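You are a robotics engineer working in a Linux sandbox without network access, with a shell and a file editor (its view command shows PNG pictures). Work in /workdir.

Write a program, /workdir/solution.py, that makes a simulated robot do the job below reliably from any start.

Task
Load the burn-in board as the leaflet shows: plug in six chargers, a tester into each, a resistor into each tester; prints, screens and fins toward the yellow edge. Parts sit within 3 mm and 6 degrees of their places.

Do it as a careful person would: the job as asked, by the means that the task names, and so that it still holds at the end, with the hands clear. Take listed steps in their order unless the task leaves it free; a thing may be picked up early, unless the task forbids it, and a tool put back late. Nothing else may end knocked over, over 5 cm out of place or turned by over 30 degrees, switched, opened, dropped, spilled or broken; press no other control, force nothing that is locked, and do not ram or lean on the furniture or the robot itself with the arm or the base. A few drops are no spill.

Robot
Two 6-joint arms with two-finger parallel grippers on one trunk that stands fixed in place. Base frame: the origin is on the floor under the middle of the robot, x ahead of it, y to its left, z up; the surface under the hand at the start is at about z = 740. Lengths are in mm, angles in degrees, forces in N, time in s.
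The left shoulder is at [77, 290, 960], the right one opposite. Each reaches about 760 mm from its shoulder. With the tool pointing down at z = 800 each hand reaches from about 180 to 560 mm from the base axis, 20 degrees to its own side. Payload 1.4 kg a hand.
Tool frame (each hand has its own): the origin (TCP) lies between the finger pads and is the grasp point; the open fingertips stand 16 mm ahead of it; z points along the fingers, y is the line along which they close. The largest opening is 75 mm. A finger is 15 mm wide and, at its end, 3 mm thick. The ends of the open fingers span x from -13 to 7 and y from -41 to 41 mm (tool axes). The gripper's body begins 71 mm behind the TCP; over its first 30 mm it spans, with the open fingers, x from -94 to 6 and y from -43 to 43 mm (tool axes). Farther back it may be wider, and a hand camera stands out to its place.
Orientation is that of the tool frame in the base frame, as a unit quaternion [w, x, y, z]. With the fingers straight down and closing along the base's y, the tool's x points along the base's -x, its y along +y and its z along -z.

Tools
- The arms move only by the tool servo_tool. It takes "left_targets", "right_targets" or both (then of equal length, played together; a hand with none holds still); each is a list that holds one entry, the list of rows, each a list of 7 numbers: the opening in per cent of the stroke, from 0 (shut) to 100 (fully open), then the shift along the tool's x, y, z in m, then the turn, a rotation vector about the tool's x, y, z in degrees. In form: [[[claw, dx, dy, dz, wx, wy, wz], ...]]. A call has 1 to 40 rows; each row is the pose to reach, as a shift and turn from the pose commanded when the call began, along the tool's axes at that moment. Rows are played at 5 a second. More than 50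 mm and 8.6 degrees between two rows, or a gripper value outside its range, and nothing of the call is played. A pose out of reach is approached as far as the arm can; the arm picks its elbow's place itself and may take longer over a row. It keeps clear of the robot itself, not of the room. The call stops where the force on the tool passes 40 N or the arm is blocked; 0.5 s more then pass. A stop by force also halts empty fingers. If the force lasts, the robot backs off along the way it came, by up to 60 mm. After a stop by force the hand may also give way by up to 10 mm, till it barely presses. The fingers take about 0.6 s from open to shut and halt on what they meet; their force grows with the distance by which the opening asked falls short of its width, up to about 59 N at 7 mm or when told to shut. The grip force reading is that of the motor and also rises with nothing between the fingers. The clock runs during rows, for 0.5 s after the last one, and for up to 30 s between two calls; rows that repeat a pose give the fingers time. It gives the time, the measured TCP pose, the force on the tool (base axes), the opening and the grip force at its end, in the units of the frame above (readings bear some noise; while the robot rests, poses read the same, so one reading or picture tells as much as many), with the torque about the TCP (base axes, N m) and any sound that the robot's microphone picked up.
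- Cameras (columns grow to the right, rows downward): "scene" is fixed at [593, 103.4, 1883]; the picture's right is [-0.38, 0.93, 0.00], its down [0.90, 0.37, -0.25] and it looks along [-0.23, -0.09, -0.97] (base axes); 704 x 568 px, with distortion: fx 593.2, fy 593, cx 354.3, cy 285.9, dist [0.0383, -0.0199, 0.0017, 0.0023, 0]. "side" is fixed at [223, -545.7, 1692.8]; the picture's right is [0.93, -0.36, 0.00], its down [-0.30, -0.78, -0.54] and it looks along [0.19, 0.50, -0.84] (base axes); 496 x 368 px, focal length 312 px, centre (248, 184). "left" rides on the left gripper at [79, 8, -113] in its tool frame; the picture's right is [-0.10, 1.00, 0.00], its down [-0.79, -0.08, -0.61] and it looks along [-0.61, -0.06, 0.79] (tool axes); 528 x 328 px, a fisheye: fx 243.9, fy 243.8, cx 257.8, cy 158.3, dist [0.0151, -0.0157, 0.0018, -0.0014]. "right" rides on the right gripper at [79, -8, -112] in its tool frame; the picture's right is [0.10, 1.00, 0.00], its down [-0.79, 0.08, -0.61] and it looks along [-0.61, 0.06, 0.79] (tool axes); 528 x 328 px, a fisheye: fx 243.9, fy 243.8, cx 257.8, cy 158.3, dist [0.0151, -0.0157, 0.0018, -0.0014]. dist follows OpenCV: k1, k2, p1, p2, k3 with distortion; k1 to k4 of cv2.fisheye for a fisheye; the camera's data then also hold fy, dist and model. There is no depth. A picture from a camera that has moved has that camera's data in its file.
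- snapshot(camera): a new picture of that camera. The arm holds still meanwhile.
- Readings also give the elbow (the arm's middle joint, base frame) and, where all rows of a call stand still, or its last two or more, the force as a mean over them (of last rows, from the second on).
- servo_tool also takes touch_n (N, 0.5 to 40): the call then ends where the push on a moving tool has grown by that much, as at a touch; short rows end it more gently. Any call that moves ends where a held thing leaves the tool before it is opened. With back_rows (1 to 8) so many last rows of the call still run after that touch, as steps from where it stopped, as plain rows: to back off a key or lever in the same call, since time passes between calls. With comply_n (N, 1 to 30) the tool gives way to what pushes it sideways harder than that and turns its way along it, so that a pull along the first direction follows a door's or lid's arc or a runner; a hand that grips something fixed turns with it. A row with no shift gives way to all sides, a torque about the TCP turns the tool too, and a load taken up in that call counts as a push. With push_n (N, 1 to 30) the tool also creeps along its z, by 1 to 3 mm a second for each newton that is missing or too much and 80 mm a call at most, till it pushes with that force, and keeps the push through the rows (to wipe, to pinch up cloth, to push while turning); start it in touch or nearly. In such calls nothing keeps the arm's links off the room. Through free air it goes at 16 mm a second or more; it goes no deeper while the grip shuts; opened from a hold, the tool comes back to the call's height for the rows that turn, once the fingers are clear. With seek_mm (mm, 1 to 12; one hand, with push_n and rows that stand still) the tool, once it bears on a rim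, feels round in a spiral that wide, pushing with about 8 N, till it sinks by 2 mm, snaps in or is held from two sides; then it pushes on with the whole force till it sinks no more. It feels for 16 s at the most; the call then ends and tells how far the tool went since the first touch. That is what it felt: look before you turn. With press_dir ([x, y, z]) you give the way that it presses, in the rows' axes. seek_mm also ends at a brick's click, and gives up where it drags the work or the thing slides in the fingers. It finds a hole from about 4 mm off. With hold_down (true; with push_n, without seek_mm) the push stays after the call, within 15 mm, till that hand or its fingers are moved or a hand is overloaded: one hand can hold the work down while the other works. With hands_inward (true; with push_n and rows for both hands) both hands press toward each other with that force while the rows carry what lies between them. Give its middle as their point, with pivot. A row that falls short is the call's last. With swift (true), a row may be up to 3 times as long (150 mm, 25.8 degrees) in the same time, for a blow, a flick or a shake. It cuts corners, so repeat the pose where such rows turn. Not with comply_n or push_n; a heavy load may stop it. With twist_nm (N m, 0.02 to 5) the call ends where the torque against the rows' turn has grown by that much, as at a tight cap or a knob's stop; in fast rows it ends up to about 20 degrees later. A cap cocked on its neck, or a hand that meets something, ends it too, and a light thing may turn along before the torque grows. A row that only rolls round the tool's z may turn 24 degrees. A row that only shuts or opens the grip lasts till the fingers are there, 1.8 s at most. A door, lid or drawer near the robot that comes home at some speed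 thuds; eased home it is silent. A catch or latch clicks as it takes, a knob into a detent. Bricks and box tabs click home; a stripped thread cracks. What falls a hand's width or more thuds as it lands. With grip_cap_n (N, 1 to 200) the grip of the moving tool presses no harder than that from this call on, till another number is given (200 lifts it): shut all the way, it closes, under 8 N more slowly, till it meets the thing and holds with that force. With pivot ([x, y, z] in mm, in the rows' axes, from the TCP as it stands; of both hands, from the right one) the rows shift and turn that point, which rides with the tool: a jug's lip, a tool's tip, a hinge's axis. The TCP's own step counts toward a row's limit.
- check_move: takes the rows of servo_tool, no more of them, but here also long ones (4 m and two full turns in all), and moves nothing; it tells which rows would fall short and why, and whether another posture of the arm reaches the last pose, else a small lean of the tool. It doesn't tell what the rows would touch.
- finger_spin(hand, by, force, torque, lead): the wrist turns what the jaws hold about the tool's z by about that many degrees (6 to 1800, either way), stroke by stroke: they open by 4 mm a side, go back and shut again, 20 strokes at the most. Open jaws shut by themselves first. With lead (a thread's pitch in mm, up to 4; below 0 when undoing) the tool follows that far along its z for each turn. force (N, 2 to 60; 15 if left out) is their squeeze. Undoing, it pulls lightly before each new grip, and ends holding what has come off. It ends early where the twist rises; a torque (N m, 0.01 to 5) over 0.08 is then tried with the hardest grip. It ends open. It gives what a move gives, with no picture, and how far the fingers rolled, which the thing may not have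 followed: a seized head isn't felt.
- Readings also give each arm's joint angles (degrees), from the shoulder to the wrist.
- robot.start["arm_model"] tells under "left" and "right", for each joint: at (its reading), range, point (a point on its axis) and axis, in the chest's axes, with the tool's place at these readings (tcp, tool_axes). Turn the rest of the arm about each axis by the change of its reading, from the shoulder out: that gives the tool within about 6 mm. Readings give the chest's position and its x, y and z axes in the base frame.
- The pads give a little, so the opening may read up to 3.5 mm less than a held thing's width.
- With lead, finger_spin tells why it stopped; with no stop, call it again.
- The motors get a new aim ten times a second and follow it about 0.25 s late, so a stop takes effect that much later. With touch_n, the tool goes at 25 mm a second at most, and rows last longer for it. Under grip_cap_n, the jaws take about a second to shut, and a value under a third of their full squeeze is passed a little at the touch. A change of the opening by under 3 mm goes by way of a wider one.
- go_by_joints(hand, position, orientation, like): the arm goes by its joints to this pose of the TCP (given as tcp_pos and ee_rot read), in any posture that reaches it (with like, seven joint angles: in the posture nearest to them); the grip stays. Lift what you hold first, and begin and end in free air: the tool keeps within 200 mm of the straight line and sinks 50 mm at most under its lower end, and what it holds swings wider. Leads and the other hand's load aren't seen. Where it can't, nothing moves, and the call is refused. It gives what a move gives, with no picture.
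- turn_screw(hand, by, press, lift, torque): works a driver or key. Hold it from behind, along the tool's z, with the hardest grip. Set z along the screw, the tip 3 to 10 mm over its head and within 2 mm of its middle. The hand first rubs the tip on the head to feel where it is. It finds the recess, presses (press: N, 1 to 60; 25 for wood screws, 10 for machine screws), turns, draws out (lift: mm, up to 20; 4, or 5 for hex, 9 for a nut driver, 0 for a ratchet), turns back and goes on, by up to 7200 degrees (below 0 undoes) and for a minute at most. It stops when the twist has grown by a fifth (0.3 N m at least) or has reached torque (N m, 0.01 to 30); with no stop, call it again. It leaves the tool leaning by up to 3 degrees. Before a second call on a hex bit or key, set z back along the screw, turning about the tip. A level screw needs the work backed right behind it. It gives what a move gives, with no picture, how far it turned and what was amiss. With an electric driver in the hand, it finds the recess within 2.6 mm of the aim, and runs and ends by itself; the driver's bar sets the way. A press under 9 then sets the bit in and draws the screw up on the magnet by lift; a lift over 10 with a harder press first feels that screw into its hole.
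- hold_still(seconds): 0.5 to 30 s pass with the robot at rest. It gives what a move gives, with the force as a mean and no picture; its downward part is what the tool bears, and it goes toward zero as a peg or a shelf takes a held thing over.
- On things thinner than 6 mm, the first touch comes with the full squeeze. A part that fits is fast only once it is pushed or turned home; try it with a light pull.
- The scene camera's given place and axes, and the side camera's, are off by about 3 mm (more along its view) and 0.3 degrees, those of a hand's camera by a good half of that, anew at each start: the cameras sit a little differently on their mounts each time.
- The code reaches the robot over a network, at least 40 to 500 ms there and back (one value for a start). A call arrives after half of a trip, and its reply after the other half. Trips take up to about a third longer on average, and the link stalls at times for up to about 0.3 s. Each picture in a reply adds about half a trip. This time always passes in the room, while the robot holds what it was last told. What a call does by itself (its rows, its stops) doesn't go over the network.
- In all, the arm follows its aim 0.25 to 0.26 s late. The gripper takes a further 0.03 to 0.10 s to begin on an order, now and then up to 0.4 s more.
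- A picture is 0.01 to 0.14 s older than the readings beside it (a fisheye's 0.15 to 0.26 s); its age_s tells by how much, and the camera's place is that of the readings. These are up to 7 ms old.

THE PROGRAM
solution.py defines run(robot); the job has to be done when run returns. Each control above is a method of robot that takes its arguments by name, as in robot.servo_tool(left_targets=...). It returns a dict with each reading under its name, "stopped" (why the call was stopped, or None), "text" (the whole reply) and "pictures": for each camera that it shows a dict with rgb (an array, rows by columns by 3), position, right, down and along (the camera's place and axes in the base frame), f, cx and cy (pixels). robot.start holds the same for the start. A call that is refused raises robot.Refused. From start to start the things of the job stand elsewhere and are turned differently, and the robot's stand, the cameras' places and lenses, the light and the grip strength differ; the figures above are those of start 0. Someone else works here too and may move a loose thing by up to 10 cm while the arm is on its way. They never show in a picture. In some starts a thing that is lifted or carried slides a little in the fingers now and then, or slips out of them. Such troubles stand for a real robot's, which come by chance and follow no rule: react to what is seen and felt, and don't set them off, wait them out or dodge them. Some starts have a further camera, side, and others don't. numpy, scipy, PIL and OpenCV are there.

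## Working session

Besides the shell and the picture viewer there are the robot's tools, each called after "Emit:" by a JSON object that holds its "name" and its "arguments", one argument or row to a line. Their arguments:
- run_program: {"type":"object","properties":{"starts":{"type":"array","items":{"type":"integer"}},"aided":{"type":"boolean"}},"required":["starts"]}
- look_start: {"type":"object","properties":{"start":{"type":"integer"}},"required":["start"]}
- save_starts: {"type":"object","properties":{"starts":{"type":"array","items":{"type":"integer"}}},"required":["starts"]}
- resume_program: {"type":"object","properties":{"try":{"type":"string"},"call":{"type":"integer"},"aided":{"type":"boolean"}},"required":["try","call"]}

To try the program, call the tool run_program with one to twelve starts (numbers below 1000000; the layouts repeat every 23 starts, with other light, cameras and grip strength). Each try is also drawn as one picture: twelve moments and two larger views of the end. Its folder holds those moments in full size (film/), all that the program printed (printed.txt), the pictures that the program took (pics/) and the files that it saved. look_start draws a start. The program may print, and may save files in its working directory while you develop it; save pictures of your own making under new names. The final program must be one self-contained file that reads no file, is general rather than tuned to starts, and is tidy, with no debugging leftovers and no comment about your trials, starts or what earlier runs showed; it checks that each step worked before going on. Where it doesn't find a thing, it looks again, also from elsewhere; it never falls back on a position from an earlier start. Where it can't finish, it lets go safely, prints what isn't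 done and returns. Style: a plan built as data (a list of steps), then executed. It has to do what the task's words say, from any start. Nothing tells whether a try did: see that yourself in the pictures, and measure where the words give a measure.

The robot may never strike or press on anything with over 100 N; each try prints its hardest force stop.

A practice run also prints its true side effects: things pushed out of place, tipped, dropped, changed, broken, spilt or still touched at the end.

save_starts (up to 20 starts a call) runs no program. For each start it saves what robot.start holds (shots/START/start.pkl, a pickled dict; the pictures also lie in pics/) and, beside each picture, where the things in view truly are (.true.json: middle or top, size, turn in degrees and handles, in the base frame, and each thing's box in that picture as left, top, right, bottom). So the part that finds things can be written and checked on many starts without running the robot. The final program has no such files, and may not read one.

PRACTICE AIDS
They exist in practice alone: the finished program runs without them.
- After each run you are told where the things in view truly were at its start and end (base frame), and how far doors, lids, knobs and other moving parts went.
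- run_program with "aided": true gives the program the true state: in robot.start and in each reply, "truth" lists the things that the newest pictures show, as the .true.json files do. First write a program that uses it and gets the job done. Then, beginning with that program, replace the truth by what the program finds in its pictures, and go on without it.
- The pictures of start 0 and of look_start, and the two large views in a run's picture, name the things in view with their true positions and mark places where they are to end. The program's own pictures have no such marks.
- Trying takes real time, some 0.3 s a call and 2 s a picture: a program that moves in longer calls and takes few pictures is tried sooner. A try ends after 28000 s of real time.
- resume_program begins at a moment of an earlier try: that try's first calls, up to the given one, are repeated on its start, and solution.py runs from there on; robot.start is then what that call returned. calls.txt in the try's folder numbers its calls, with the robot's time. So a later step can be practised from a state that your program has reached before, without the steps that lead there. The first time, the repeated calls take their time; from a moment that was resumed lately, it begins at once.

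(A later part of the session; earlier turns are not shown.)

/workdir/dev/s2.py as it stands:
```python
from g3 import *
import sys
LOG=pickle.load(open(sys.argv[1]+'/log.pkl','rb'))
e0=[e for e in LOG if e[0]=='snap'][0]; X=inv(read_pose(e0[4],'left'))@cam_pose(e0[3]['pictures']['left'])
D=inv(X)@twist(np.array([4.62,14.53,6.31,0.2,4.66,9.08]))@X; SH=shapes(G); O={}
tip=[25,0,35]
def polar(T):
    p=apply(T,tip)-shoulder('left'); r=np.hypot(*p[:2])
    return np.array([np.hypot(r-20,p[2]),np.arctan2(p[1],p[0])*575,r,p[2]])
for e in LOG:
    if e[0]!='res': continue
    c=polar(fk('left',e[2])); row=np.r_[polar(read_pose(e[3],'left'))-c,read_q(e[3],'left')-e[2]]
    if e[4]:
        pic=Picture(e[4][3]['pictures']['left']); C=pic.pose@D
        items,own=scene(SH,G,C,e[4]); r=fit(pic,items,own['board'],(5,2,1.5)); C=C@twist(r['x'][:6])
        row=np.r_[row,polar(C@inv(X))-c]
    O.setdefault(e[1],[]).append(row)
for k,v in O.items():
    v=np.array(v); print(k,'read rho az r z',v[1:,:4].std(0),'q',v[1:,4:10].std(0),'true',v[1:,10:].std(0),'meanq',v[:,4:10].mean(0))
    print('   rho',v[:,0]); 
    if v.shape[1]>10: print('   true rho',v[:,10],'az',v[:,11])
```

```bash
cd /workdir; python3 dev/s2.py $(ls -d runs/* | tail -1) 2>/dev/null | tr -s ' '
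```

```text
j4 amp4.5 n1 read rho az r z [0.52 0.26 0.55 0.36] q [0.03 0.07 0.09 0.14 0.05 0.05] true [] meanq [ 0.24 -1.36 0.35 -0.19 -1.1 0.44]
 rho [-2.9 -0.38 0.09 -1.17 -0.04 -0.27 0.68 -0.13]
j4 amp4.5 n3 read rho az r z [1.34 0.18 1.45 0.42] q [0. 0.08 0.08 0.35 0.05 0. ] true [] meanq [ 0.15 -1.16 0.35 -0.16 -0.96 0.39]
 rho [ 1.87 -2.93 -1.04 -0.88 -2.86 -0.44 1.14 -0.32]
j4 amp6 n1 read rho az r z [1.29 0.14 1.45 0.65] q [0.05 0.03 0.1 0.34 0. 0. ] true [] meanq [ 0.11 -0.98 0.14 0. -0.92 0.39]
 rho [-1.47 -0.3 -1.44 -2.74 0.04 -0.83 0.87 1.34]
j4 amp6 n3 read rho az r z [0.91 0.33 1.03 0.44] q [0.05 0.05 0.07 0.26 0.05 0. ] true [] meanq [ 0.1 -0.91 0.17 -0.03 -0.87 0.39]
 rho [-1.19 -2.19 0.97 0.1 -0.74 0.03 -0.86 -0.4 ]
j3 amp3.5 n1 read rho az r z [1.86 0.31 2.63 3.04] q [0.05 0.05 0.46 0.14 0. 0. ] true [] meanq [ 0.09 -0.83 0.4 -0.26 -0.82 0.39]
 rho [ 0.9 1.93 -2.43 2.1 -0.82 -2.71 -0.67 -2.24]
j3 amp3.5 n3 read rho az r z [1.37 0.39 1.95 2.22] q [0.05 0.05 0.38 0.05 0.05 0. ] true [] meanq [ 0.05 -0.71 0.22 0.07 -0.79 0.39]
 rho [ 2.46 -2.88 -2.35 -3.99 -0.49 -0.46 -0.31 -0.63]
j1 read rho az r z [0.15 0.29 0.17 0.15] q [0.04 0.03 0.05 0. 0. 0.05] true [0.12 0.27 0.12 0.03] meanq [-0.28 -0.58 0.13 0.1 -0.72 0.32]
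 rho [-1. -1.03 -0.9 -0.94 -0.71 -0.76 -0.71 -0.58]
 true rho [-8.82 -8.73 -8.71 -8.62 -8.54 -8.48 -8.41 -8.41] az [10.32 10.09 9.8 9.68 9.5 10.14 9.99 10.34]
j1 creep read rho az r z [0.06 0.39 0.06 0.1 ] q [0.03 0.03 0. 0. 0. 0.03] true [0.04 0.39 0.02 0.08] meanq [-0.36 -0.48 0.04 0.1 -0.72 0.3 ]
 rho [-0.6 -0.6 -0.56 -0.53 -0.49 -0.55 -0.51 -0.39]
 true rho [-8.39 -8.36 -8.34 -8.32 -8.32 -8.29 -8.25 -8.26] az [10. 9.69 9.39 9.13 8.84 8.58 8.81 8.54]
```

```bash
cd /workdir && ls dev runs && cat dev/base.py dev/kin.py dev/exp.py
```

```text
dev:
base.py
e1.py
e2.py
e3.py
exp.py
g1.py
g2.py
g3.py
g4.py
g5.py
geo.py
k1.py
k2.py
k3.py
kin.py
lib.py
m.py
m2.py
s1.py
s2.py
vis.py

runs:
003_start10
004_start0
005_start0
006_start0
import pickle
import numpy as np, cv2
from scipy.spatial.transform import Rotation as Rot

DOWN = np.diag([-1.0, 1.0, -1.0])
def rot(v): return Rot.from_rotvec(np.radians(v)).as_matrix()
def rotvec(R): return np.degrees(Rot.from_matrix(R).as_rotvec())
def pose(p=(0,0,0), R=None):
    T = np.eye(4); T[:3,3] = p
    if R is not None: T[:3,:3] = R
    return T
inv = np.linalg.inv
def apply(T, P): return np.asarray(P, float) @ T[:3,:3].T + T[:3,3]
def read_pose(r, hand):
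    w,x,y,z = r[hand+'_ee_rot']
    return pose(r[hand+'_tcp_pos'], Rot.from_quat([x,y,z,w]).as_matrix())
def cam_pose(pic):
    R = np.array([pic['right'], pic['down'], pic['along']], float).T
    u,_,vt = np.linalg.svd(R)
    return pose(pic['position'], u@vt)
def project(pic, P):
    P = np.asarray(P, float); x,y,z = P[...,0],P[...,1],P[...,2]
    k = list(pic.get('dist', [0]*5))
    if pic.get('model') == 'fisheye':
        r = np.hypot(x,y)+1e-9; t = np.arctan2(r,z); t2=t*t
        s = t*(1+t2*(k[0]+t2*(k[1]+t2*(k[2]+t2*k[3]))))/r
        u,v = x*s, y*s
    else:
        a,b = x/z,y/z; r2=a*a+b*b; s=1+r2*(k[0]+r2*(k[1]+r2*k[4]))
        u=a*s+2*k[2]*a*b+k[3]*(r2+2*a*a); v=b*s+k[2]*(r2+2*b*b)+2*k[3]*a*b
    return np.stack([pic['f']*u+pic['cx'], pic.get('fy',pic['f'])*v+pic['cy']],-1)
def rays(pic, uv):
    uv=np.asarray(uv,float).reshape(-1,1,2)
    K=np.array([[pic['f'],0,pic['cx']],[0,pic.get('fy',pic['f']),pic['cy']],[0,0,1.]])
    d=np.array(pic.get('dist',[0]*5),float)
    n=(cv2.fisheye.undistortPoints(uv,K,d) if pic.get('model')=='fisheye' else cv2.undistortPoints(uv,K,d)).reshape(-1,2)
    n=np.c_[n,np.ones(len(n))]
    return n/np.linalg.norm(n,axis=1,keepdims=True)
def on_plane(pic, uv, z, T=None):
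    T = cam_pose(pic) if T is None else T
    d = rays(pic,uv)@T[:3,:3].T
    return T[:3,3]+d*((z-T[2,3])/d[:,2])[:,None]
SIDE = {'left': 1.0, 'right': -1.0}
AXES = np.array([[0,0,1],[0,1,0],[0,1,0],[0,1,0],[0,0,1],[1,0,0]], float)
POINTS = np.array([[0,0,0],[20,0,0],[20,0,264],[265,0,324],[339,0,324],[339,0,324]], float)
TOOL0 = pose([505.3,0,280], np.array([[0,0,1],[0,1,0],[-1,0,0]], float))
QLO = np.array([-140,-85,-88,-88,-88,-118.]); QHI = np.array([140,115,85,88,88,118.])
def shoulder(hand): return np.array([60, 300*SIDE[hand], 960.])
def fk(hand, q, jac=False):
    T = pose(shoulder(hand)); ax=[]; pt=[]
    for w,p,a in zip(AXES,POINTS,q):
        ax.append(T[:3,:3]@w); pt.append(apply(T,p))
        R = rot(w*a); T = T@pose(p-R@p,R)
    T = T@TOOL0
    if not jac: return T
    ax=np.array(ax)
    return T, np.vstack([np.cross(ax, T[:3,3]-np.array(pt)).T, ax.T])
def ik(hand, T):
    W = apply(T,[-44,0,-166.3])-shoulder(hand)
    q1 = np.degrees(np.arctan2(W[1],W[0]))
    phi,q5,q6 = Rot.from_matrix(rot([0,0,-q1])@T[:3,:3]@TOOL0[:3,:3].T).as_euler('YZX',degrees=True)
    r = np.hypot(W[0],W[1])-20-74*np.cos(np.radians(phi)); z = W[2]+74*np.sin(np.radians(phi))
    a,b,d = 264.,np.hypot(245,60),np.hypot(r,z)
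    if not abs(a-b) < d < a+b: return None
    q2 = np.degrees(np.arctan2(r,z)-np.arccos((a*a+d*d-b*b)/(2*a*d)))
    q3 = 180-np.degrees(np.arccos((a*a+b*b-d*d)/(2*a*b))+np.arctan2(245,60))
    return np.array([q1,q2,q3,phi-q2-q3,q5,q6])
def read_q(r, hand):
    a = r[hand+'_joint angles']; s = SIDE[hand]
    return np.array([-s*a[0],a[1],a[3]-90,a[4],s*(a[5]-90),-s*a[6]])
LOG=[]
class A:
    def __init__(s, robot, hand):
        s.robot, s.hand = robot, hand
        s.r = robot.start; s.cmd = read_pose(s.r, hand); s.claw = 100
    @property
    def T(s): return read_pose(s.r, s.hand)
    def rows(s, Ts, **kw):
        rows=[]
        for T in Ts:
            D = inv(s.cmd)@T
            rows.append([float(s.claw)]+list(map(float,D[:3,3]/1000))+list(map(float,rotvec(D[:3,:3]))))
        s.r = s.robot.servo_tool(**{s.hand+'_targets':[rows]}, **kw)
        s.cmd = Ts[-1]
        LOG.append(('move', s.hand, s.cmd.copy(), s.r, kw))
        return s.r
    def go(s, T, step=30, hold=0, **kw):
        D = inv(s.cmd)@T; w=rotvec(D[:3,:3])
        n = int(max(1,np.ceil(np.linalg.norm(D[:3,3])/step),np.ceil(np.linalg.norm(w)/6)))
        return s.rows([s.cmd@pose(D[:3,3]*k/n, rot(w*k/n)) for k in range(1,n+1)]+[T]*hold, **kw)
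    def snap(s, cam=None):
        r = s.robot.snapshot(camera=cam or s.hand)
        LOG.append(('snap', cam or s.hand, s.cmd.copy(), r, s.r))
        return r
    def say(s, tag=''):
        T=s.T; h=s.hand
        print(tag, 't',s.r['time'],'pos',T[:3,3].round(1),'err',(T[:3,3]-s.cmd[:3,3]).round(1),rotvec(T[:3,:3]@s.cmd[:3,:3].T).round(1),'F',s.r[h+'_ft_force'],'q',s.r[h+'_joint angles'],'w',s.r[h+'_grip_width'],s.r['stopped'])
def down(x,y,z,yaw=0,pitch=0): return pose([x,y,z], rot([0,0,yaw])@rot([0,-pitch,0])@DOWN)
def run(robot):
    try: main(robot)
    finally: pickle.dump(LOG, open('log.pkl','wb'))
def jump(a,T):
    x,y,z,w=Rot.from_matrix(T[:3,:3]).as_quat()
    a.r=a.robot.go_by_joints(hand=a.hand,position=list(map(float,T[:3,3])),orientation=[float(w),float(x),float(y),float(z)])
    a.cmd=T; LOG.append(('move',a.hand,T.copy(),a.r,{'jump':1}))
```

```bash
cd /workdir && cat dev/vis.py dev/geo.py dev/lib.py
```

```text
from scipy.spatial import ConvexHull

TABLE_Z, TABLE_RGB = 740.0, (58, 88, 68)


class Solid:
    """A convex piece: its corners, its colour, and the edges that are looked for."""

    def __init__(self, corners, rgb, edges=()):
        corners = np.asarray(corners, float)
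        self.planes = np.unique(ConvexHull(corners).equations.round(6), axis=0)
        self.centre = (corners.min(0) + corners.max(0)) / 2
        self.radius = np.linalg.norm(corners - self.centre, axis=1).max()
        self.corners, self.rgb, self.edges = corners, np.array(rgb, float), list(edges)


def prism(x, y, z0, z1, sx, sy, rgb, r=0.0, step=2.0, weight=1.0, channels=(1, 1, 1)):
    """An upright prism over a rectangle with corners of radius r; a thin one is a print."""
    ring = []
    for k, (a, b) in enumerate([(1, 1), (-1, 1), (-1, -1), (1, -1)]):
        for t in np.radians(90 * k + (np.linspace(0, 90, 4) if r else np.zeros(1))):
            ring.append([x + a * (sx / 2 - r) + r * np.cos(t), y + b * (sy / 2 - r) + r * np.sin(t), 0])
    ring, up = np.array(ring), np.array([0, 0, 1.0])
    side = np.roll(ring, -1, 0) - ring
    out = unit(np.cross(side, up))
    edges = []
    for i, p in enumerate(ring):
        lines = [(p + z1 * up, side[i], out[i], up, False)]
        if z1 - z0 > 0.5:
            lines += [(p + z0 * up, side[i], out[i], -up, False),
                      (p + z0 * up, (z1 - z0) * up, out[i], out[i - 1], r > 0)]
        for a, d, n1, n2, smooth in lines:
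            length = np.linalg.norm(d)
            if weight and length > 0.9 and (sx > 0.5 or a[0] < x):
                n = max(1, int(length / step + 0.4567))
                edges += [np.r_[a + d * (k + 0.5) / n, d / length, n1, n2, smooth, weight, channels] for k in range(n)]
    return Solid(np.vstack([ring + z0 * up, ring + z1 * up]), rgb, edges)


def unit(v):
    return v / np.maximum(np.linalg.norm(v, axis=-1, keepdims=True), 1e-9)


class Shape:
    def __init__(self, solids):
        self.solids = solids
        self.edges = np.array([e for s in solids for e in s.edges]).reshape(-1, 17)
        corners = np.vstack([s.corners for s in solids])
        self.centre = (corners.min(0) + corners.max(0)) / 2
        self.radius = np.linalg.norm(corners - self.centre, axis=1).max()


def near_ball(ball, origin, dirs):
    to = ball.centre - origin
    gap = to @ to - ball.radius ** 2
    return np.flatnonzero(dirs @ to > (np.sqrt(gap) if gap > 0 else -np.inf))


def cast(items, dirs):
    """Follow rays from the camera among items (shape, pose in the camera): depth, colour, item."""
    depth, rgb, who = np.full(len(dirs), np.inf), np.tile(np.array(TABLE_RGB, float), (len(dirs), 1)), np.full(len(dirs), -1)
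    for k, (shape, T) in enumerate(items):
        origin, local = -T[:3, 3] @ T[:3, :3], dirs @ T[:3, :3]
        some = near_ball(shape, origin, local)
        local = local[some]
        for solid in shape.solids if len(some) else ():
            sub = near_ball(solid, origin, local)
            if not len(sub):
                continue
            slope = local[sub] @ solid.planes[:, :3].T + 1e-12
            t = -(solid.planes[:, :3] @ origin + solid.planes[:, 3]) / slope
            entry = np.where(slope < 0, t, -np.inf)
            near, ids = entry.max(1), some[sub]
            hit = (near > 0) & (near < np.where(slope > 0, t, np.inf).min(1)) & (near < depth[ids])
            ids = ids[hit]
            depth[ids], who[ids] = near[hit], k
            rgb[ids] = solid.rgb * (0.72 + 0.28 * solid.planes[entry[hit].argmax(1), 2:3])
    return depth, rgb, who


def skew(P):
    return np.cross(np.eye(3), P[..., None, :])


def twist(v):
    return pose(v[:3], rot(v[3:]))


def untwist(T):
    return np.r_[T[:3, 3], rotvec(T[:3, :3])]


def adjoint(T):
    R = T[:3, :3]
    return np.block([[R, np.radians(skew(T[:3, 3]) @ R)], [np.zeros((3, 3)), R]])


class Picture:
    """One camera picture with its lens."""

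    def __init__(self, data):
        self.data, self.pose = data, cam_pose(data)
        self.rgb = np.ascontiguousarray(data['rgb'], np.float32)
        self.linear = (self.rgb / 255) ** GAMMA

    def project(self, P):
        return project(self.data, P)

    def rays(self, uv):
        return rays(self.data, uv)

    def inside(self, P, margin=3):
        uv, (h, w) = self.project(P), self.rgb.shape[:2]
        return ((uv > margin).all(-1) & (uv < [w - 1 - margin, h - 1 - margin]).all(-1)
                & (unit(P)[..., 2] > 0.54))

    def normals(self, P, D):
        uv = self.project(P)
        along = self.project(P + 0.1 * D) - uv
        return uv, unit(along)[:, ::-1] * [1, -1], np.linalg.norm(along, axis=1) * 10

    def gradient(self, P, normal):
        """Pixels that points move along their normals for each mm in the camera's axes."""
        uv = self.project(P)
        return np.stack([((self.project(P + 0.01 * e) - uv) * normal).sum(1) * 100 for e in np.eye(3)], 1)


GAMMA = 1.7


def sample(image, uv):
    shape = uv.shape[:-1]
    flat = uv.reshape(shape[0], -1, 2).astype(np.float32)
    return cv2.remap(image, flat, None, cv2.INTER_LINEAR, borderMode=cv2.BORDER_REPLICATE).reshape(*shape, -1)


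def hues(rgb):
    """Brightness and two colour differences, all as logarithms."""
    r, g, b = np.moveaxis(np.log(np.asarray(rgb, np.float32) + 25), -1, 0)
    return np.stack([(r + g + b) / 3, 2.5 * (r - g), 2 * ((r + g) / 2 - b)], -1)


def visible_edges(pic, items, wanted, masks=()):
    """The edge points of the wanted items that should show, and the colours on their two sides."""
    rows = []
    for k in wanted:
        shape, T = items[k]
        e = shape.edges
        view = -T[:3, 3] @ T[:3, :3] - e[:, :3]
        a, b = (e[:, 6:9] * view).sum(1) > 0, (e[:, 9:12] * view).sum(1) > 0
        ids = np.flatnonzero(np.where(e[:, 12] > 0, a != b, a | b))
        e = e[ids]
        rows.append(np.c_[np.full(len(e), k), e[:, :6], e[:, 13], apply(T, e[:, :3]), e[:, 3:6] @ T[:3, :3].T, ids, e[:, 14:]])
    e = np.vstack(rows)
    e = e[pic.inside(e[:, 8:11])]
    if not len(e):
        return None
    uv, normal, scale = pic.normals(e[:, 8:11], e[:, 11:14])
    probes = uv[:, None] + normal[:, None] * np.array([-1.6, -0.25, 0.25, 1.6])[:, None]
    depth, rgb, who = cast(items, pic.rays(probes))
    depth, rgb, who = depth.reshape(-1, 4), rgb.reshape(-1, 4, 3), who.reshape(-1, 4)
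    distance = np.linalg.norm(e[:, 8:11], axis=1)[:, None]
    own = who == e[:, :1]
    seen = (own & (abs(depth - distance) < 0.015 * distance))[:, 1:3].any(1)
    seen &= (own | (depth > distance - 12)).all(1) & ~np.isin(who, masks).any(1)
    contrast = np.linalg.norm(rgb[:, 2] - rgb[:, 1], axis=1)
    clutter = np.linalg.norm(rgb[:, [0, 3]] - rgb[:, [1, 2]], axis=2).max(1)
    keep = seen & (contrast > 30)
    weight = e[:, 7] * np.where(clutter > 0.3 * contrast, 0.3, 1) * np.minimum(scale, 1) ** 0.5
    return dict(item=e[keep, 0].astype(int), point=e[keep, 1:4], tangent=e[keep, 4:7], weight=weight[keep],
                sides=rgb[keep, 1:3], id=e[keep, 14].astype(int), channels=e[keep, 15:])


def match_edges(pic, uv, normal, sides, channels, reach):
    """Look along each normal for the step between the expected colours: its offset and its worth."""
    t = np.arange(-reach - 2, reach + 2.01, 0.5)
    line = uv[:, None] + normal[:, None] * t[:, None]
    along = (normal[:, ::-1] * [0.7, -0.7])[:, None]
    profile = sum(sample(pic.linear, line + k * along) for k in (-1, 0, 1)) / 3
    shown = 255 * profile ** (1 / GAMMA)
    step = unit((sides[:, 1] - sides[:, 0]) * channels)
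    value = np.einsum('ntc,nc->nt', profile, step)
    rise = (value[:, 5:-1] + value[:, 4:-2] - value[:, 2:-4] - value[:, 1:-5]) + 0.5 * (value[:, 6:] - value[:, :-6])
    left, mid, right = rise[:, :-2], rise[:, 1:-1], rise[:, 2:]
    height = np.einsum('ntc,nc->nt', shown[:, 7:-1] - shown[:, 1:-7], step)
    seen, want = hues(shown), hues(sides)
    off = (((seen[:, :-8] - want[:, :1]) ** 2 + (seen[:, 8:] - want[:, 1:]) ** 2) * [0.7, 1, 1]).sum(2)
    worth = np.clip(height / 45, 0, None) ** 0.5 * np.exp(-off / 1.2) * (mid >= left) * (mid > right) * (height > 7)
    best = (worth * np.exp(-0.5 * (t[4:-4] / reach) ** 2)).argmax(1)
    i = np.arange(len(uv)), best
    shift = 0.25 * (left[i] - right[i]) / np.minimum(left[i] - 2 * mid[i] + right[i], -1e-9)
    return t[4:-4][best] + np.clip(shift, -0.5, 0.5), np.minimum(height[i] / 45, 1) * (worth[i] > 0.08)


def fit_edges(pic, items, wanted, place, spread, masks=(), reaches=(6, 3, 1.5), start=None):
    """Fit parameters, with a prior of the given spread about zero, so that edges meet the picture's.

    place(x) gives for each wanted item its pose in the camera and that pose's own twist per parameter.
    """
    x = np.zeros(len(spread)) if start is None else start.copy()
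    items, prior = list(items), np.diag(1 / np.asarray(spread, float) ** 2)
    for reach in reaches:
        for k, (T, _) in zip(wanted, place(x)):
            items[k] = items[k][0], T
        e = visible_edges(pic, items, wanted, masks)
        if e is None or len(e['item']) < 10:
            return None
        groups = [np.flatnonzero(e['item'] == k) for k in wanted]
        P, D, J = np.zeros_like(e['point']), np.zeros_like(e['point']), np.zeros((len(e['item']), len(x)))
        for turn in range(6):
            placed = place(x)
            for g, (T, _) in zip(groups, placed):
                P[g], D[g] = apply(T, e['point'][g]), e['tangent'][g] @ T[:3, :3].T
            if turn % 3 == 0:
                uv, normal, _ = pic.normals(P, D)
                offset, worth = match_edges(pic, uv, normal, e['sides'], e['channels'], reach)
                found = uv + normal * offset[:, None]
            miss = ((found - pic.project(P)) * normal).sum(1)
            slope = pic.gradient(P, normal)
            for g, (T, M) in zip(groups, placed):
                a = slope[g] @ T[:3, :3]
                J[g] = np.c_[a, np.radians(np.cross(e['point'][g], a))] @ M
            scale = reach * (0.45 if turn < 2 else 0.25)
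            w = (e['weight'] * worth / (0.3 + 0.7 * scale)) ** 2 / (1 + (miss / scale) ** 2)
            H = (J.T * w) @ J + prior
            dx = np.linalg.solve(H, (J.T * w) @ miss - prior @ x)
            x, miss = x + dx, miss - J @ dx
    good = (worth > 0) & (abs(miss) < 0.8)
    return dict(x=x, cov=inv(H), good=np.array([good[g].sum() for g in groups]), count=np.array([len(g) for g in groups]),
                e=e, miss=miss, worth=worth, found=found, normal=normal, J=J, w=w, P=P, slope=slope, H=H)


def fit_colours(pic, items, wanted, masks, pivot, spread, rounds=8, tries=400):
    """The shift and turn of the camera by which the wanted items' colours best meet the picture's."""
    h, w = pic.rgb.shape[:2]
    grid = np.stack(np.meshgrid(np.arange(1, w, 3), np.arange(1, h, 3)), -1)
    dirs = pic.rays(grid)
    hidden = cast([items[k] for k in masks], dirs)[2] >= 0
    free = cv2.resize((~hidden & (dirs[:, 2] > 0.52)).reshape(grid.shape[:2]).astype(np.float32), (w, h))
    free[[0, -1]] = free[:, [0, -1]] = 0
    depth, rgb, who = cast([items[k] for k in wanted], dirs)
    on = np.flatnonzero((who >= 0) & (dirs[:, 2] > 0.52))
    if len(on) < 60:
        return np.eye(4)
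    rng = np.random.default_rng(0)
    kinds, kind = np.unique(rgb[on].round(-1), axis=0, return_inverse=True)
    chance = np.bincount(kind.ravel())[kind.ravel()] ** -0.5
    on = rng.choice(on, 350, p=chance / chance.sum())
    P, want = dirs[on] * depth[on, None], hues(rgb[on])
    seen, spread = hues(pic.rgb), np.asarray(spread, float)
    guesses = np.vstack([np.zeros(6), rng.normal(size=(4 * tries, 6)) * spread])
    for blur in np.geomspace(4, 1, rounds):
        image = np.dstack([cv2.GaussianBlur(seen, (0, 0), blur), free])
        moved = np.einsum('gni,gij->gnj', P - pivot - guesses[:, None, :3], rot(guesses[:, 3:])) + pivot
        got = sample(image, pic.project(moved))
        gap = got[..., :3] - want
        gap[..., 0] -= np.clip((gap[..., 0] * got[..., 3]).mean(1, keepdims=True), -0.3, 0.3)
        cost = (got[..., 3] * (np.minimum((gap ** 2).sum(2), 0.5) - 0.22)).mean(1) + 0.001 * ((guesses / spread) ** 2).sum(1)
        elite = guesses[np.argsort(cost)[:20]]
        a, b, c = rng.integers(20, size=(3, tries))
        guesses = np.vstack([elite, elite[a // 2] + 0.5 * (elite[b] - elite[c]) + 0.02 * spread * rng.normal(size=(tries, 6))])
    return pose(pivot) @ twist(elite[0]) @ pose(-pivot)
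G = dict(sh=37.3, sw=75.5, sl=429.3, pl=55.8, yz1=10.2, yz0=0.1, hole=6.4, ch=51.2, cw=45.9, cd=26.0, cr=4.8, bw=36.2,
    bz0=37.4, bz1=45.5, slw=12.7, sld=5.1, th=44.2, tw=22.9, td=13.0, scw=17.8, scz0=4.9, scz1=32.6, siw=15.1,
    siz0=6.2, siz1=31.0, rimw=15.0, rimd=7.7, tpw=12.1, tpd=4.4, rh=43.6, rpz0=6.1, rpx=4.5, rpw=30.0, gx=-2.2,
    gd=11.1, gw=21.2, gz0=7.4, gz1=41.4, fw=17.7, fd=10.5, cth=24.8, ctw=194.5, ctd=103.5, rah=15.2, raw=295.4,
    rad=39.9, rth=14.8, rtw=155.5, rtd=95.3)
def shapes(G):
    g = type('g', (), G)
    ys = 175 - 70 * np.arange(6)
    S = {}
    S['board'] = Shape([prism(0, 0, 0, g.sh, g.sw, g.sl, (44, 51, 58), step=8, weight=0.7),
                 prism(-g.sw/2 - 0.05, 0, g.yz0, g.yz1, 0.1, g.sl, (100, 85, 14), step=6)]
                + [prism(0, y, g.sh, g.sh + 0.05, g.pl, g.pl, (150, 153, 147), r=3, step=4) for y in ys]
                + [prism(0, y + d, g.sh, g.sh + 0.1, g.hole, g.hole, (25, 25, 25), r=g.hole/2-0.01) for y in ys for d in (-9.5, 9.5)])
    S['charger'] = Shape([prism(0, 0, 0, g.ch, g.cd, g.cw, (170, 175, 176), r=g.cr),
                 prism(-g.cd/2 - 0.05, 0, g.bz0, g.bz1, 0.1, g.bw, (125, 160, 50), step=1.5),
                 prism(0, 0, g.ch, g.ch + 0.05, g.sld, g.slw, (60, 60, 60))]
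                + [prism(0, d, -19, 0, 4, 4, (130, 130, 130), r=1.99, weight=0) for d in (-9.5, 9.5)])
    plug = prism(0, 0, -12, 0, 4.5, 12, (120, 120, 120), weight=0)
    S['tester'] = Shape([prism(0, 0, 0, g.th, g.td, g.tw, (36, 39, 42)),
                 prism(-g.td/2 - 0.05, 0, g.scz0, g.scz1, 0.1, g.scw, (50, 100, 140), step=1.5, channels=(-5, 0, 1)),
                 prism(-g.td/2 - 0.1, 0, g.siz0, g.siz1, 0.1, g.siw, (125, 165, 185), step=1.5, channels=(1, 0, -0.15)),
                 prism(0, 0, g.th, g.th + 0.05, g.rimd, g.rimw, (110, 115, 115), step=1.5),
                 prism(0, 0, g.th, g.th + 0.1, g.tpd, g.tpw, (8, 8, 8), step=1.5), plug])
    S['resistor'] = Shape([prism(g.gx, 0, g.gz0, g.gz1, g.gd, g.gw, (100, 80, 16), step=1.5),
                 prism(g.rpx, 0, g.rpz0, g.rh, 1.6, g.rpw, (10, 50, 24), step=1.5),
                 prism(0, 0, 0, g.gz0, g.fd, g.fw, (12, 12, 13), step=1.5), plug])
    S['chargers'] = Shape([prism(0, 0, 0, g.cth, g.ctd, g.ctw, (32, 54, 84), step=4)])
    S['testers'] = Shape([prism(0, 0, 0, g.rah, g.rad, g.raw, (118, 117, 100), step=4)])
    S['resistors'] = Shape([prism(0, 0, 0, g.rth, g.rtd, g.rtw, (36, 37, 38), step=4)])
    return S
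SLOTS = {'board': [(0, 175 - 70 * k) for k in range(6)],
         'chargers': [(x, y) for x in (-31, 31) for y in (68, 0, -68)],
         'testers': [(0, 125 - 50 * k) for k in range(6)],
         'resistors': [(x, y) for x in (-29, 29) for y in (55, 0, -55)]}
F = dict(ty=2.5, tz=14., oy=22., oz=-52., bx=-1., cx=-40.)
def gripper(width, F=F):
    f = type('f', (), F)
    grey = (42, 43, 43)
    solids = [Solid([(x, y, z) for x in (-60, 14) for y in (-48, 48) for z in (-62, -90)], grey),
              Solid([(x, y, z) for x in (-25, 0) for y in (-40, 40) for z in (-44, -90)], grey)]
    for s in (-1, 1):
        c = np.array([(6, f.ty, f.tz), (10, f.oy, f.oz), (f.bx, 0, 12), (f.cx, 0, -25), (6, 0, 16),
                      (12, 0, -65), (12, 26, -68), (-80, 0, -68), (-80, 20, -68)], float)
        c[:, 1] = s * (c[:, 1] + width / 2)
        edges = [np.r_[c[a] + t * (c[a + 1] - c[a]), unit(c[a + 1] - c[a]), 1, 0, 0, 1, 0, 0, 0, 1, 1, 1, 1]
                 for a in (0, 2) for t in np.linspace(0.03, 0.35 if a == 0 else 0.9, 20)]
        solids.append(Solid(c, grey, edges))
    return Shape(solids)
import os
_d=os.path.dirname(__file__)
for _f in ['base.py','kin.py','vis.py','geo.py']: exec(open(os.path.join(_d,_f)).read())
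np.set_printoptions(suppress=True,linewidth=220,precision=2)
def down(x,y,z,yaw=0,pitch=0): return pose([x,y,z], rot([0,0,yaw])@rot([0,-pitch,0])@DOWN)
def draw(pic,r,z=3,crop=None):
    im=cv2.resize((255*(pic.rgb[...,::-1]/255.)**.7).astype(np.uint8),None,fx=z,fy=z,interpolation=cv2.INTER_CUBIC)
    if r is not None:
        for u,m,w in zip(pic.project(r['P']),r['miss'],r['worth']):
            cv2.circle(im,tuple((16*((u+.5)*z-.5)).round().astype(int)),12+2*z,(0,255,0) if w>0 and abs(m)<.4 else (0,255,255) if w>0 and abs(m)<.8 else (0,0,255),-1,cv2.LINE_AA,4)
    if crop: im=im[crop[1]*z:crop[3]*z,crop[0]*z:crop[2]*z]
    return im[::-1,::-1].copy()
def sheet(ims,n,name='tmp/a.png'):
    ims=list(ims)
    while len(ims)%n: ims.append(ims[0]*0)
    cv2.imwrite(name,np.vstack([np.hstack(ims[i:i+n]) for i in range(0,len(ims),n)]))
```

```bash
cd /workdir && cat dev/g3.py dev/e2.py dev/e3.py; ls runs/005_start0 runs/005_start0/pics | head -80; ls shots/0 shots/0/pics; cat shots/0/pics/*scene.true.json | head -60
```

```text
from lib import *
import time
V=[]
for run,n in [('004',22),('005',999)]:
    LOG=pickle.load(open(f'runs/{run}_start0/log.pkl','rb'))
    S=[e for e in LOG if e[0]=='snap' and e[1] in SIDE][:n]
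    if run=='005': S=S[:15]+S[-12:]
    V+=S
W={'board':pose([591,-28,740]),'testers':pose([503,-76,740],rot([0,0,-2])),'chargers':pose([488.3,351,740],rot([0,0,-15])),'resistors':pose([455,-337,740],rot([0,0,12]))}
TOP={'testers':'rah','chargers':'cth','resistors':'rth'}
def scene(SH,G,C,e):
    h=e[1]; X=inv(read_pose(e[4],h))@cam_pose(e[3]['pictures'][h])
    items=[(gripper(e[4][h+'_grip_width']),inv(X))]; own={}
    for k,T in W.items():
        own[k]=[len(items)]; items.append((SH[k],inv(C)@T))
        if k!='board':
            for s in SLOTS[k]: own[k].append(len(items)); items.append((SH[k[:-1]],inv(C)@T@pose([*s,G[TOP[k]]])))
    return items,own
def fit(pic,items,want,reaches,ps=1):
    def place(x):
        Ci=inv(twist(x[:6])); o=[]
        for i,k in enumerate(want):
            T=Ci@items[k][1]; M=np.zeros((6,len(x)))
            if i: T=T@twist(x[6*i:6*i+6]); M[:,6*i:6*i+6]=np.eye(6)
            M[:,:6]=-adjoint(inv(T)); o.append((T,M))
        return o
    return fit_edges(pic,items,want,place,[8,8,8,3,3,3]+[.5*ps,.5*ps,.02,.1,.1,1.5*ps]*(len(want)-1),[0],reaches)
if __name__=='__main__':
    SH=shapes(G); out=[]; ims=[]
    for i,e in enumerate(V):
        pic=Picture(e[3]['pictures'][e[1]])
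        for k in W:
            c=apply(inv(pic.pose)@W[k],[0,0,40])
            if np.linalg.norm(c)>(300 if k=='board' else 270) or unit(c)[2]<.72 or not pic.inside(c[None])[0]: continue
            items,own=scene(SH,G,pic.pose,e); t=time.time()
            x=untwist(fit_colours(pic,items,own[k],[0],items[0][1][:3,3],[8,8,8,5,5,5])); C=pic.pose@twist(x); t1=time.time()
            items,own=scene(SH,G,C,e); r=fit(pic,items,own[k],(5,3,2),.3)
            if r is None: continue
            C=C@twist(r['x'][:6]); TT=C@items[0][1]; M=read_pose(e[4],e[1]); print(i,e[1][0],k[:3],'dp',(TT-M)[:3,3].round(1),'dw',rotvec(TT[:3,:3]@M[:3,:3].T).round(1),'tool',untwist(inv(M)@TT).round(1),'dq',(ik(e[1],TT)-ik(e[1],M)).round(1) if ik(e[1],TT) is not None else 0,r['good'].sum(),r['count'].sum())
            out.append((i,k,C)); ims.append(draw(pic,r,1))
    pickle.dump(out,open('tmp/ba0.pkl','wb')); sheet(ims[:24],4)
def main(robot):
    L,R = A(robot,'left'),A(robot,'right')
    jump(R,down(270,-450,980)); R.say(); print(R.r['text'][-300:])
    jump(L,down(270,450,980)); L.say()
    L.snap('scene'); L.snap('side')
    print(robot.check_move(left_targets=[[[100,0,0,0,0,0,0],[100,0.01,0,0,0,0,0]]]))
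    for p in [(420,370,900,-15,25),(430,365,850,-15,35),(420,330,830,10,40),(430,400,830,-45,40),(458,359,845,-15,25),(500,200,880,0,35),(590,145,850,0,35),(590,5,850,0,40),(505,0,835,0,30),(480,0,820,0,40),(480,40,820,-35,35),(507,49,835,-2,20),(560,0,900,0,60),(560,100,940,-10,55),(590,75,860,0,35)]:
        L.go(down(*p),hold=2); L.say(p); L.snap()
    q0=ik('left',L.cmd)
    for j in range(6):
        amp=[1.5,2.4,3,3,3,3][j]
        for k in [1,2,3,4,5,4,3,2,1,0,-1,-2,-3,-4,-5,-4,-3,-2,-1,0]:
            q=q0.copy(); q[j]+=amp*k/5
            L.go(fk('left',q),hold=1); L.snap()
    for c in [61,40,32,0]:
        L.claw=c; L.go(L.cmd,hold=3); L.snap()
    L.claw=100
    L.go(down(500,200,900,0,30)); L.go(down(270,450,980)); L.say()
    for p in [(400,-350,880,12,25),(400,-350,825,12,35),(427,-343,825,12,20),(410,-310,815,-20,40),(420,-400,815,50,40),(483,-331,825,12,30),(500,-250,870,0,30),(590,-200,850,0,30),(590,-65,850,0,35),(500,-151,830,-2,30),(480,-200,820,35,35),(500,-200,900,0,30)]:
        R.go(down(*p),hold=2); R.say(p); R.snap()
def main(robot):
    L,R = A(robot,'left'),A(robot,'right')
    jump(R,down(270,-450,980)); jump(L,down(350,250,950,0,20))
    T0=down(590,75,860,0,35); L.go(T0,hold=2); L.snap()
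    q0=ik('left',T0); rng=np.random.default_rng(0); I=np.eye(6)
    def play(tag,qs,pic=True):
        L.rows([fk('left',q) for q in qs]); 
        if pic: L.snap()
        LOG.append(('res',tag,qs[-1],L.r,LOG[-1] if pic else None))
    def ramp(a,b,n): return [a+(b-a)*k/n for k in range(1,n+1)]
    for j,amp,d in [(3,4.5,1.4),(3,6,1.4),(2,3.5,.6)]:
        for n in (1,3):
            for t in range(8):
                q=q0+I[j]*rng.uniform(-.4,.4); a=q-I[j]*amp
                play(f'j{j+1} amp{amp} n{n}',[a,a]+ramp(a,q,n)+[q,q,q-I[j]*d],False)
    for t in range(8):
        q=q0+I[0]*rng.uniform(-.2,.2); a=q-I[0]*2
        play('j1',[a,a]+ramp(a,q,3)+[q,q])
    for t in range(8):
        q=q+I[0]*.05; play('j1 creep',[q,q])
    play('centre',[q0+np.array([.8,2,1,1.6,1.5,1])*s for s in (1,1,-.9,-.9,.8,.8,-.7,-.7,.6,.6,0,0)])
    for t in range(3):
        play('j2',ramp(q0+I[1]*3*(t>0),q0-I[1]*3,4)); play('j2',ramp(q0-I[1]*3,q0+I[1]*3,6))
    side=np.array([2,0,0,0,3.5,2.5])
    for tag,n,j2 in [('V1',3,0),('V2',8,0),('V3',3,6),('V4',6,6)]:
        for t in range(8):
            T=pose(rng.uniform(-2,2,3))@T0; q=ik('left',T); top=ik('left',pose([0,0,30])@T); a=top-side-I[1]*j2
            play(tag,ramp(ik('left',L.cmd),a,3)+[a]+ramp(a,top,3)+[top]+[ik('left',pose([0,0,30*(1-k/n)])@T) for k in range(1,n+1)]+[q])
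runs/005_start0:
calls.txt
film
film.png
log.pkl
pics
printed.txt
solution.py

runs/005_start0/pics:
000_left.json
000_left.png
000_right.json
000_right.png
000_scene.json
000_scene.png
000_side.json
000_side.png
003_scene.json
003_scene.png
004_side.json
004_side.png
007_left.json
007_left.png
010_left.json
010_left.png
012_left.json
012_left.png
015_left.json
015_left.png
017_left.json
017_left.png
020_left.json
020_left.png
022_left.json
022_left.png
024_left.json
024_left.png
027_left.json
027_left.png
029_left.json
029_left.png
032_left.json
032_left.png
034_left.json
034_left.png
037_left.json
037_left.png
039_left.json
039_left.png
041_left.json
041_left.png
044_left.json
044_left.png
046_left.json
046_left.png
048_left.json
048_left.png
051_left.json
051_left.png
053_left.json
053_left.png
055_left.json
055_left.png
057_left.json
057_left.png
060_left.json
060_left.png
062_left.json
062_left.png
064_left.json
064_left.png
067_left.json
067_left.png
069_left.json
069_left.png
071_left.json
071_left.png
073_left.json
073_left.png
shots/0:
pics
start.pkl

shots/0/pics:
000_left.json
000_left.png
000_left.true.json
000_right.json
000_right.png
000_right.true.json
000_scene.json
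000_scene.png
000_scene.true.json
000_side.json
000_side.png
000_side.true.json
{"time_s": 0.0, "things": [{"name": "new charger", "centre": [476.0, 425.0, 780.0], "size": [46.0, 26.0, 71.0], "yaw": -105.0, "tilt": 0, "foot_top_z": [745.0, 816.0], "box": [530, 435, 567, 462]}, {"name": "usb tester", "centre": [507.0, 49.0, 771.0], "size": [24.0, 14.0, 53.0], "yaw": -92.0, "tilt": 0, "foot_top_z": [745.0, 798.0], "box": [338, 376, 353, 389]}, {"name": "load resistor", "centre": [415.0, -290.0, 771.0], "size": [30.0, 14.0, 53.0], "yaw": -78.0, "tilt": 0, "foot_top_z": [745.0, 798.0], "box": [192, 264, 212, 279]}, {"name": "new charger", "centre": [458.0, 359.0, 780.0], "size": [46.0, 26.0, 71.0], "yaw": -105.0, "tilt": 0, "foot_top_z": [745.0, 816.0], "box": [499, 410, 534, 436]}, {"name": "usb tester", "centre": [505.0, -1.0, 771.0], "size": [24.0, 14.0, 53.0], "yaw": -92.0, "tilt": 0, "foot_top_z": [745.0, 798.0], "box": [313, 364, 329, 378]}, {"name": "load resistor", "centre": [427.0, -343.0, 771.0], "size": [30.0, 14.0, 53.0], "yaw": -78.0, "tilt": 0, "foot_top_z": [745.0, 798.0], "box": [163, 260, 184, 274]}, {"name": "new charger", "centre": [441.0, 293.0, 780.0], "size": [46.0, 26.0, 71.0], "yaw": -105.0, "tilt": 0, "foot_top_z": [745.0, 816.0], "box": [468, 386, 501, 413]}, {"name": "usb tester", "centre": [504.0, -51.0, 771.0], "size": [24.0, 14.0, 53.0], "yaw": -92.0, "tilt": 0, "foot_top_z": [745.0, 798.0], "box": [289, 353, 305, 368]}, {"name": "load resistor", "centre": [439.0, -397.0, 771.0], "size": [30.0, 14.0, 53.0], "yaw": -78.0, "tilt": 0, "foot_top_z": [745.0, 798.0], "box": [135, 255, 157, 270]}, {"name": "new charger", "centre": [536.0, 409.0, 780.0], "size": [46.0, 26.0, 71.0], "yaw": -105.0, "tilt": 0, "foot_top_z": [745.0, 816.0], "box": [511, 463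, 548, 492]}, {"name": "usb tester", "centre": [502.0, -101.0, 771.0], "size": [24.0, 14.0, 53.0], "yaw": -92.0, "tilt": 0, "foot_top_z": [745.0, 798.0], "box": [265, 342, 281, 357]}, {"name": "load resistor", "centre": [471.0, -277.0, 771.0], "size": [30.0, 14.0, 53.0], "yaw": -78.0, "tilt": 0, "foot_top_z": [745.0, 798.0], "box": [184, 293, 204, 307]}, {"name": "new charger", "centre": [518.0, 343.0, 780.0], "size": [46.0, 26.0, 71.0], "yaw": -105.0, "tilt": 0, "foot_top_z": [745.0, 816.0], "box": [479, 439, 514, 466]}, {"name": "usb tester", "centre": [500.0, -151.0, 771.0], "size": [24.0, 14.0, 53.0], "yaw": -92.0, "tilt": 0, "foot_top_z": [745.0, 798.0], "box": [240, 332, 258, 346]}, {"name": "load resistor", "centre": [483.0, -331.0, 771.0], "size": [30.0, 14.0, 53.0], "yaw": -78.0, "tilt": 0, "foot_top_z": [745.0, 798.0], "box": [156, 288, 177, 303]}, {"name": "new charger", "centre": [501.0, 277.0, 780.0], "size": [46.0, 26.0, 71.0], "yaw": -105.0, "tilt": 0, "foot_top_z": [745.0, 816.0], "box": [449, 415, 481, 441]}]}
```

View /workdir/start0/pics/000_scene.png

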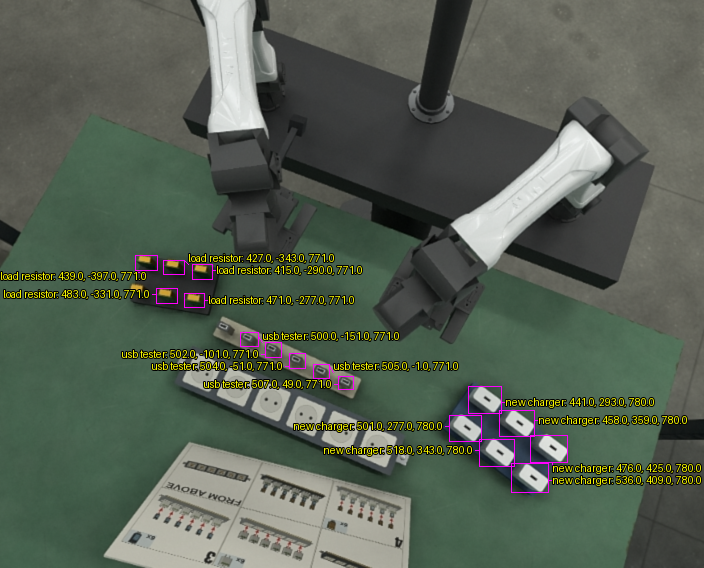

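```bash
cd /workdir && python3 -c "
import cv2,numpy as np,glob
fs=['019_left','024_left','029_left','037_left']
ims=[cv2.imread(f'runs/005_start0/pics/{f}.png') for f in fs]
fs=sorted(glob.glob('runs/005_start0/pics/*right.png'))
ims+=[cv2.imread(fs[3]),cv2.imread(fs[6])]
cv2.imwrite('tmp/a.png',np.vstack([np.hstack(ims[i:i+2]) for i in (0,2,4)]))
"
```

```text
[ WARN:0@0.016] global loadsave.cpp:275 findDecoder imread_('runs/005_start0/pics/019_left.png'): can't open/read file: check file path/integrity
Traceback (most recent call last):
  File "<string>", line 7, in <module>
    cv2.imwrite('tmp/a.png',np.vstack([np.hstack(ims[i:i+2]) for i in (0,2,4)]))
                                       ~~~~~~~~~^^^^^^^^^^^^
ValueError: all the input arrays must have same number of dimensions, but the array at index 0 has 1 dimension(s) and the array at index 1 has 3 dimension(s)
```

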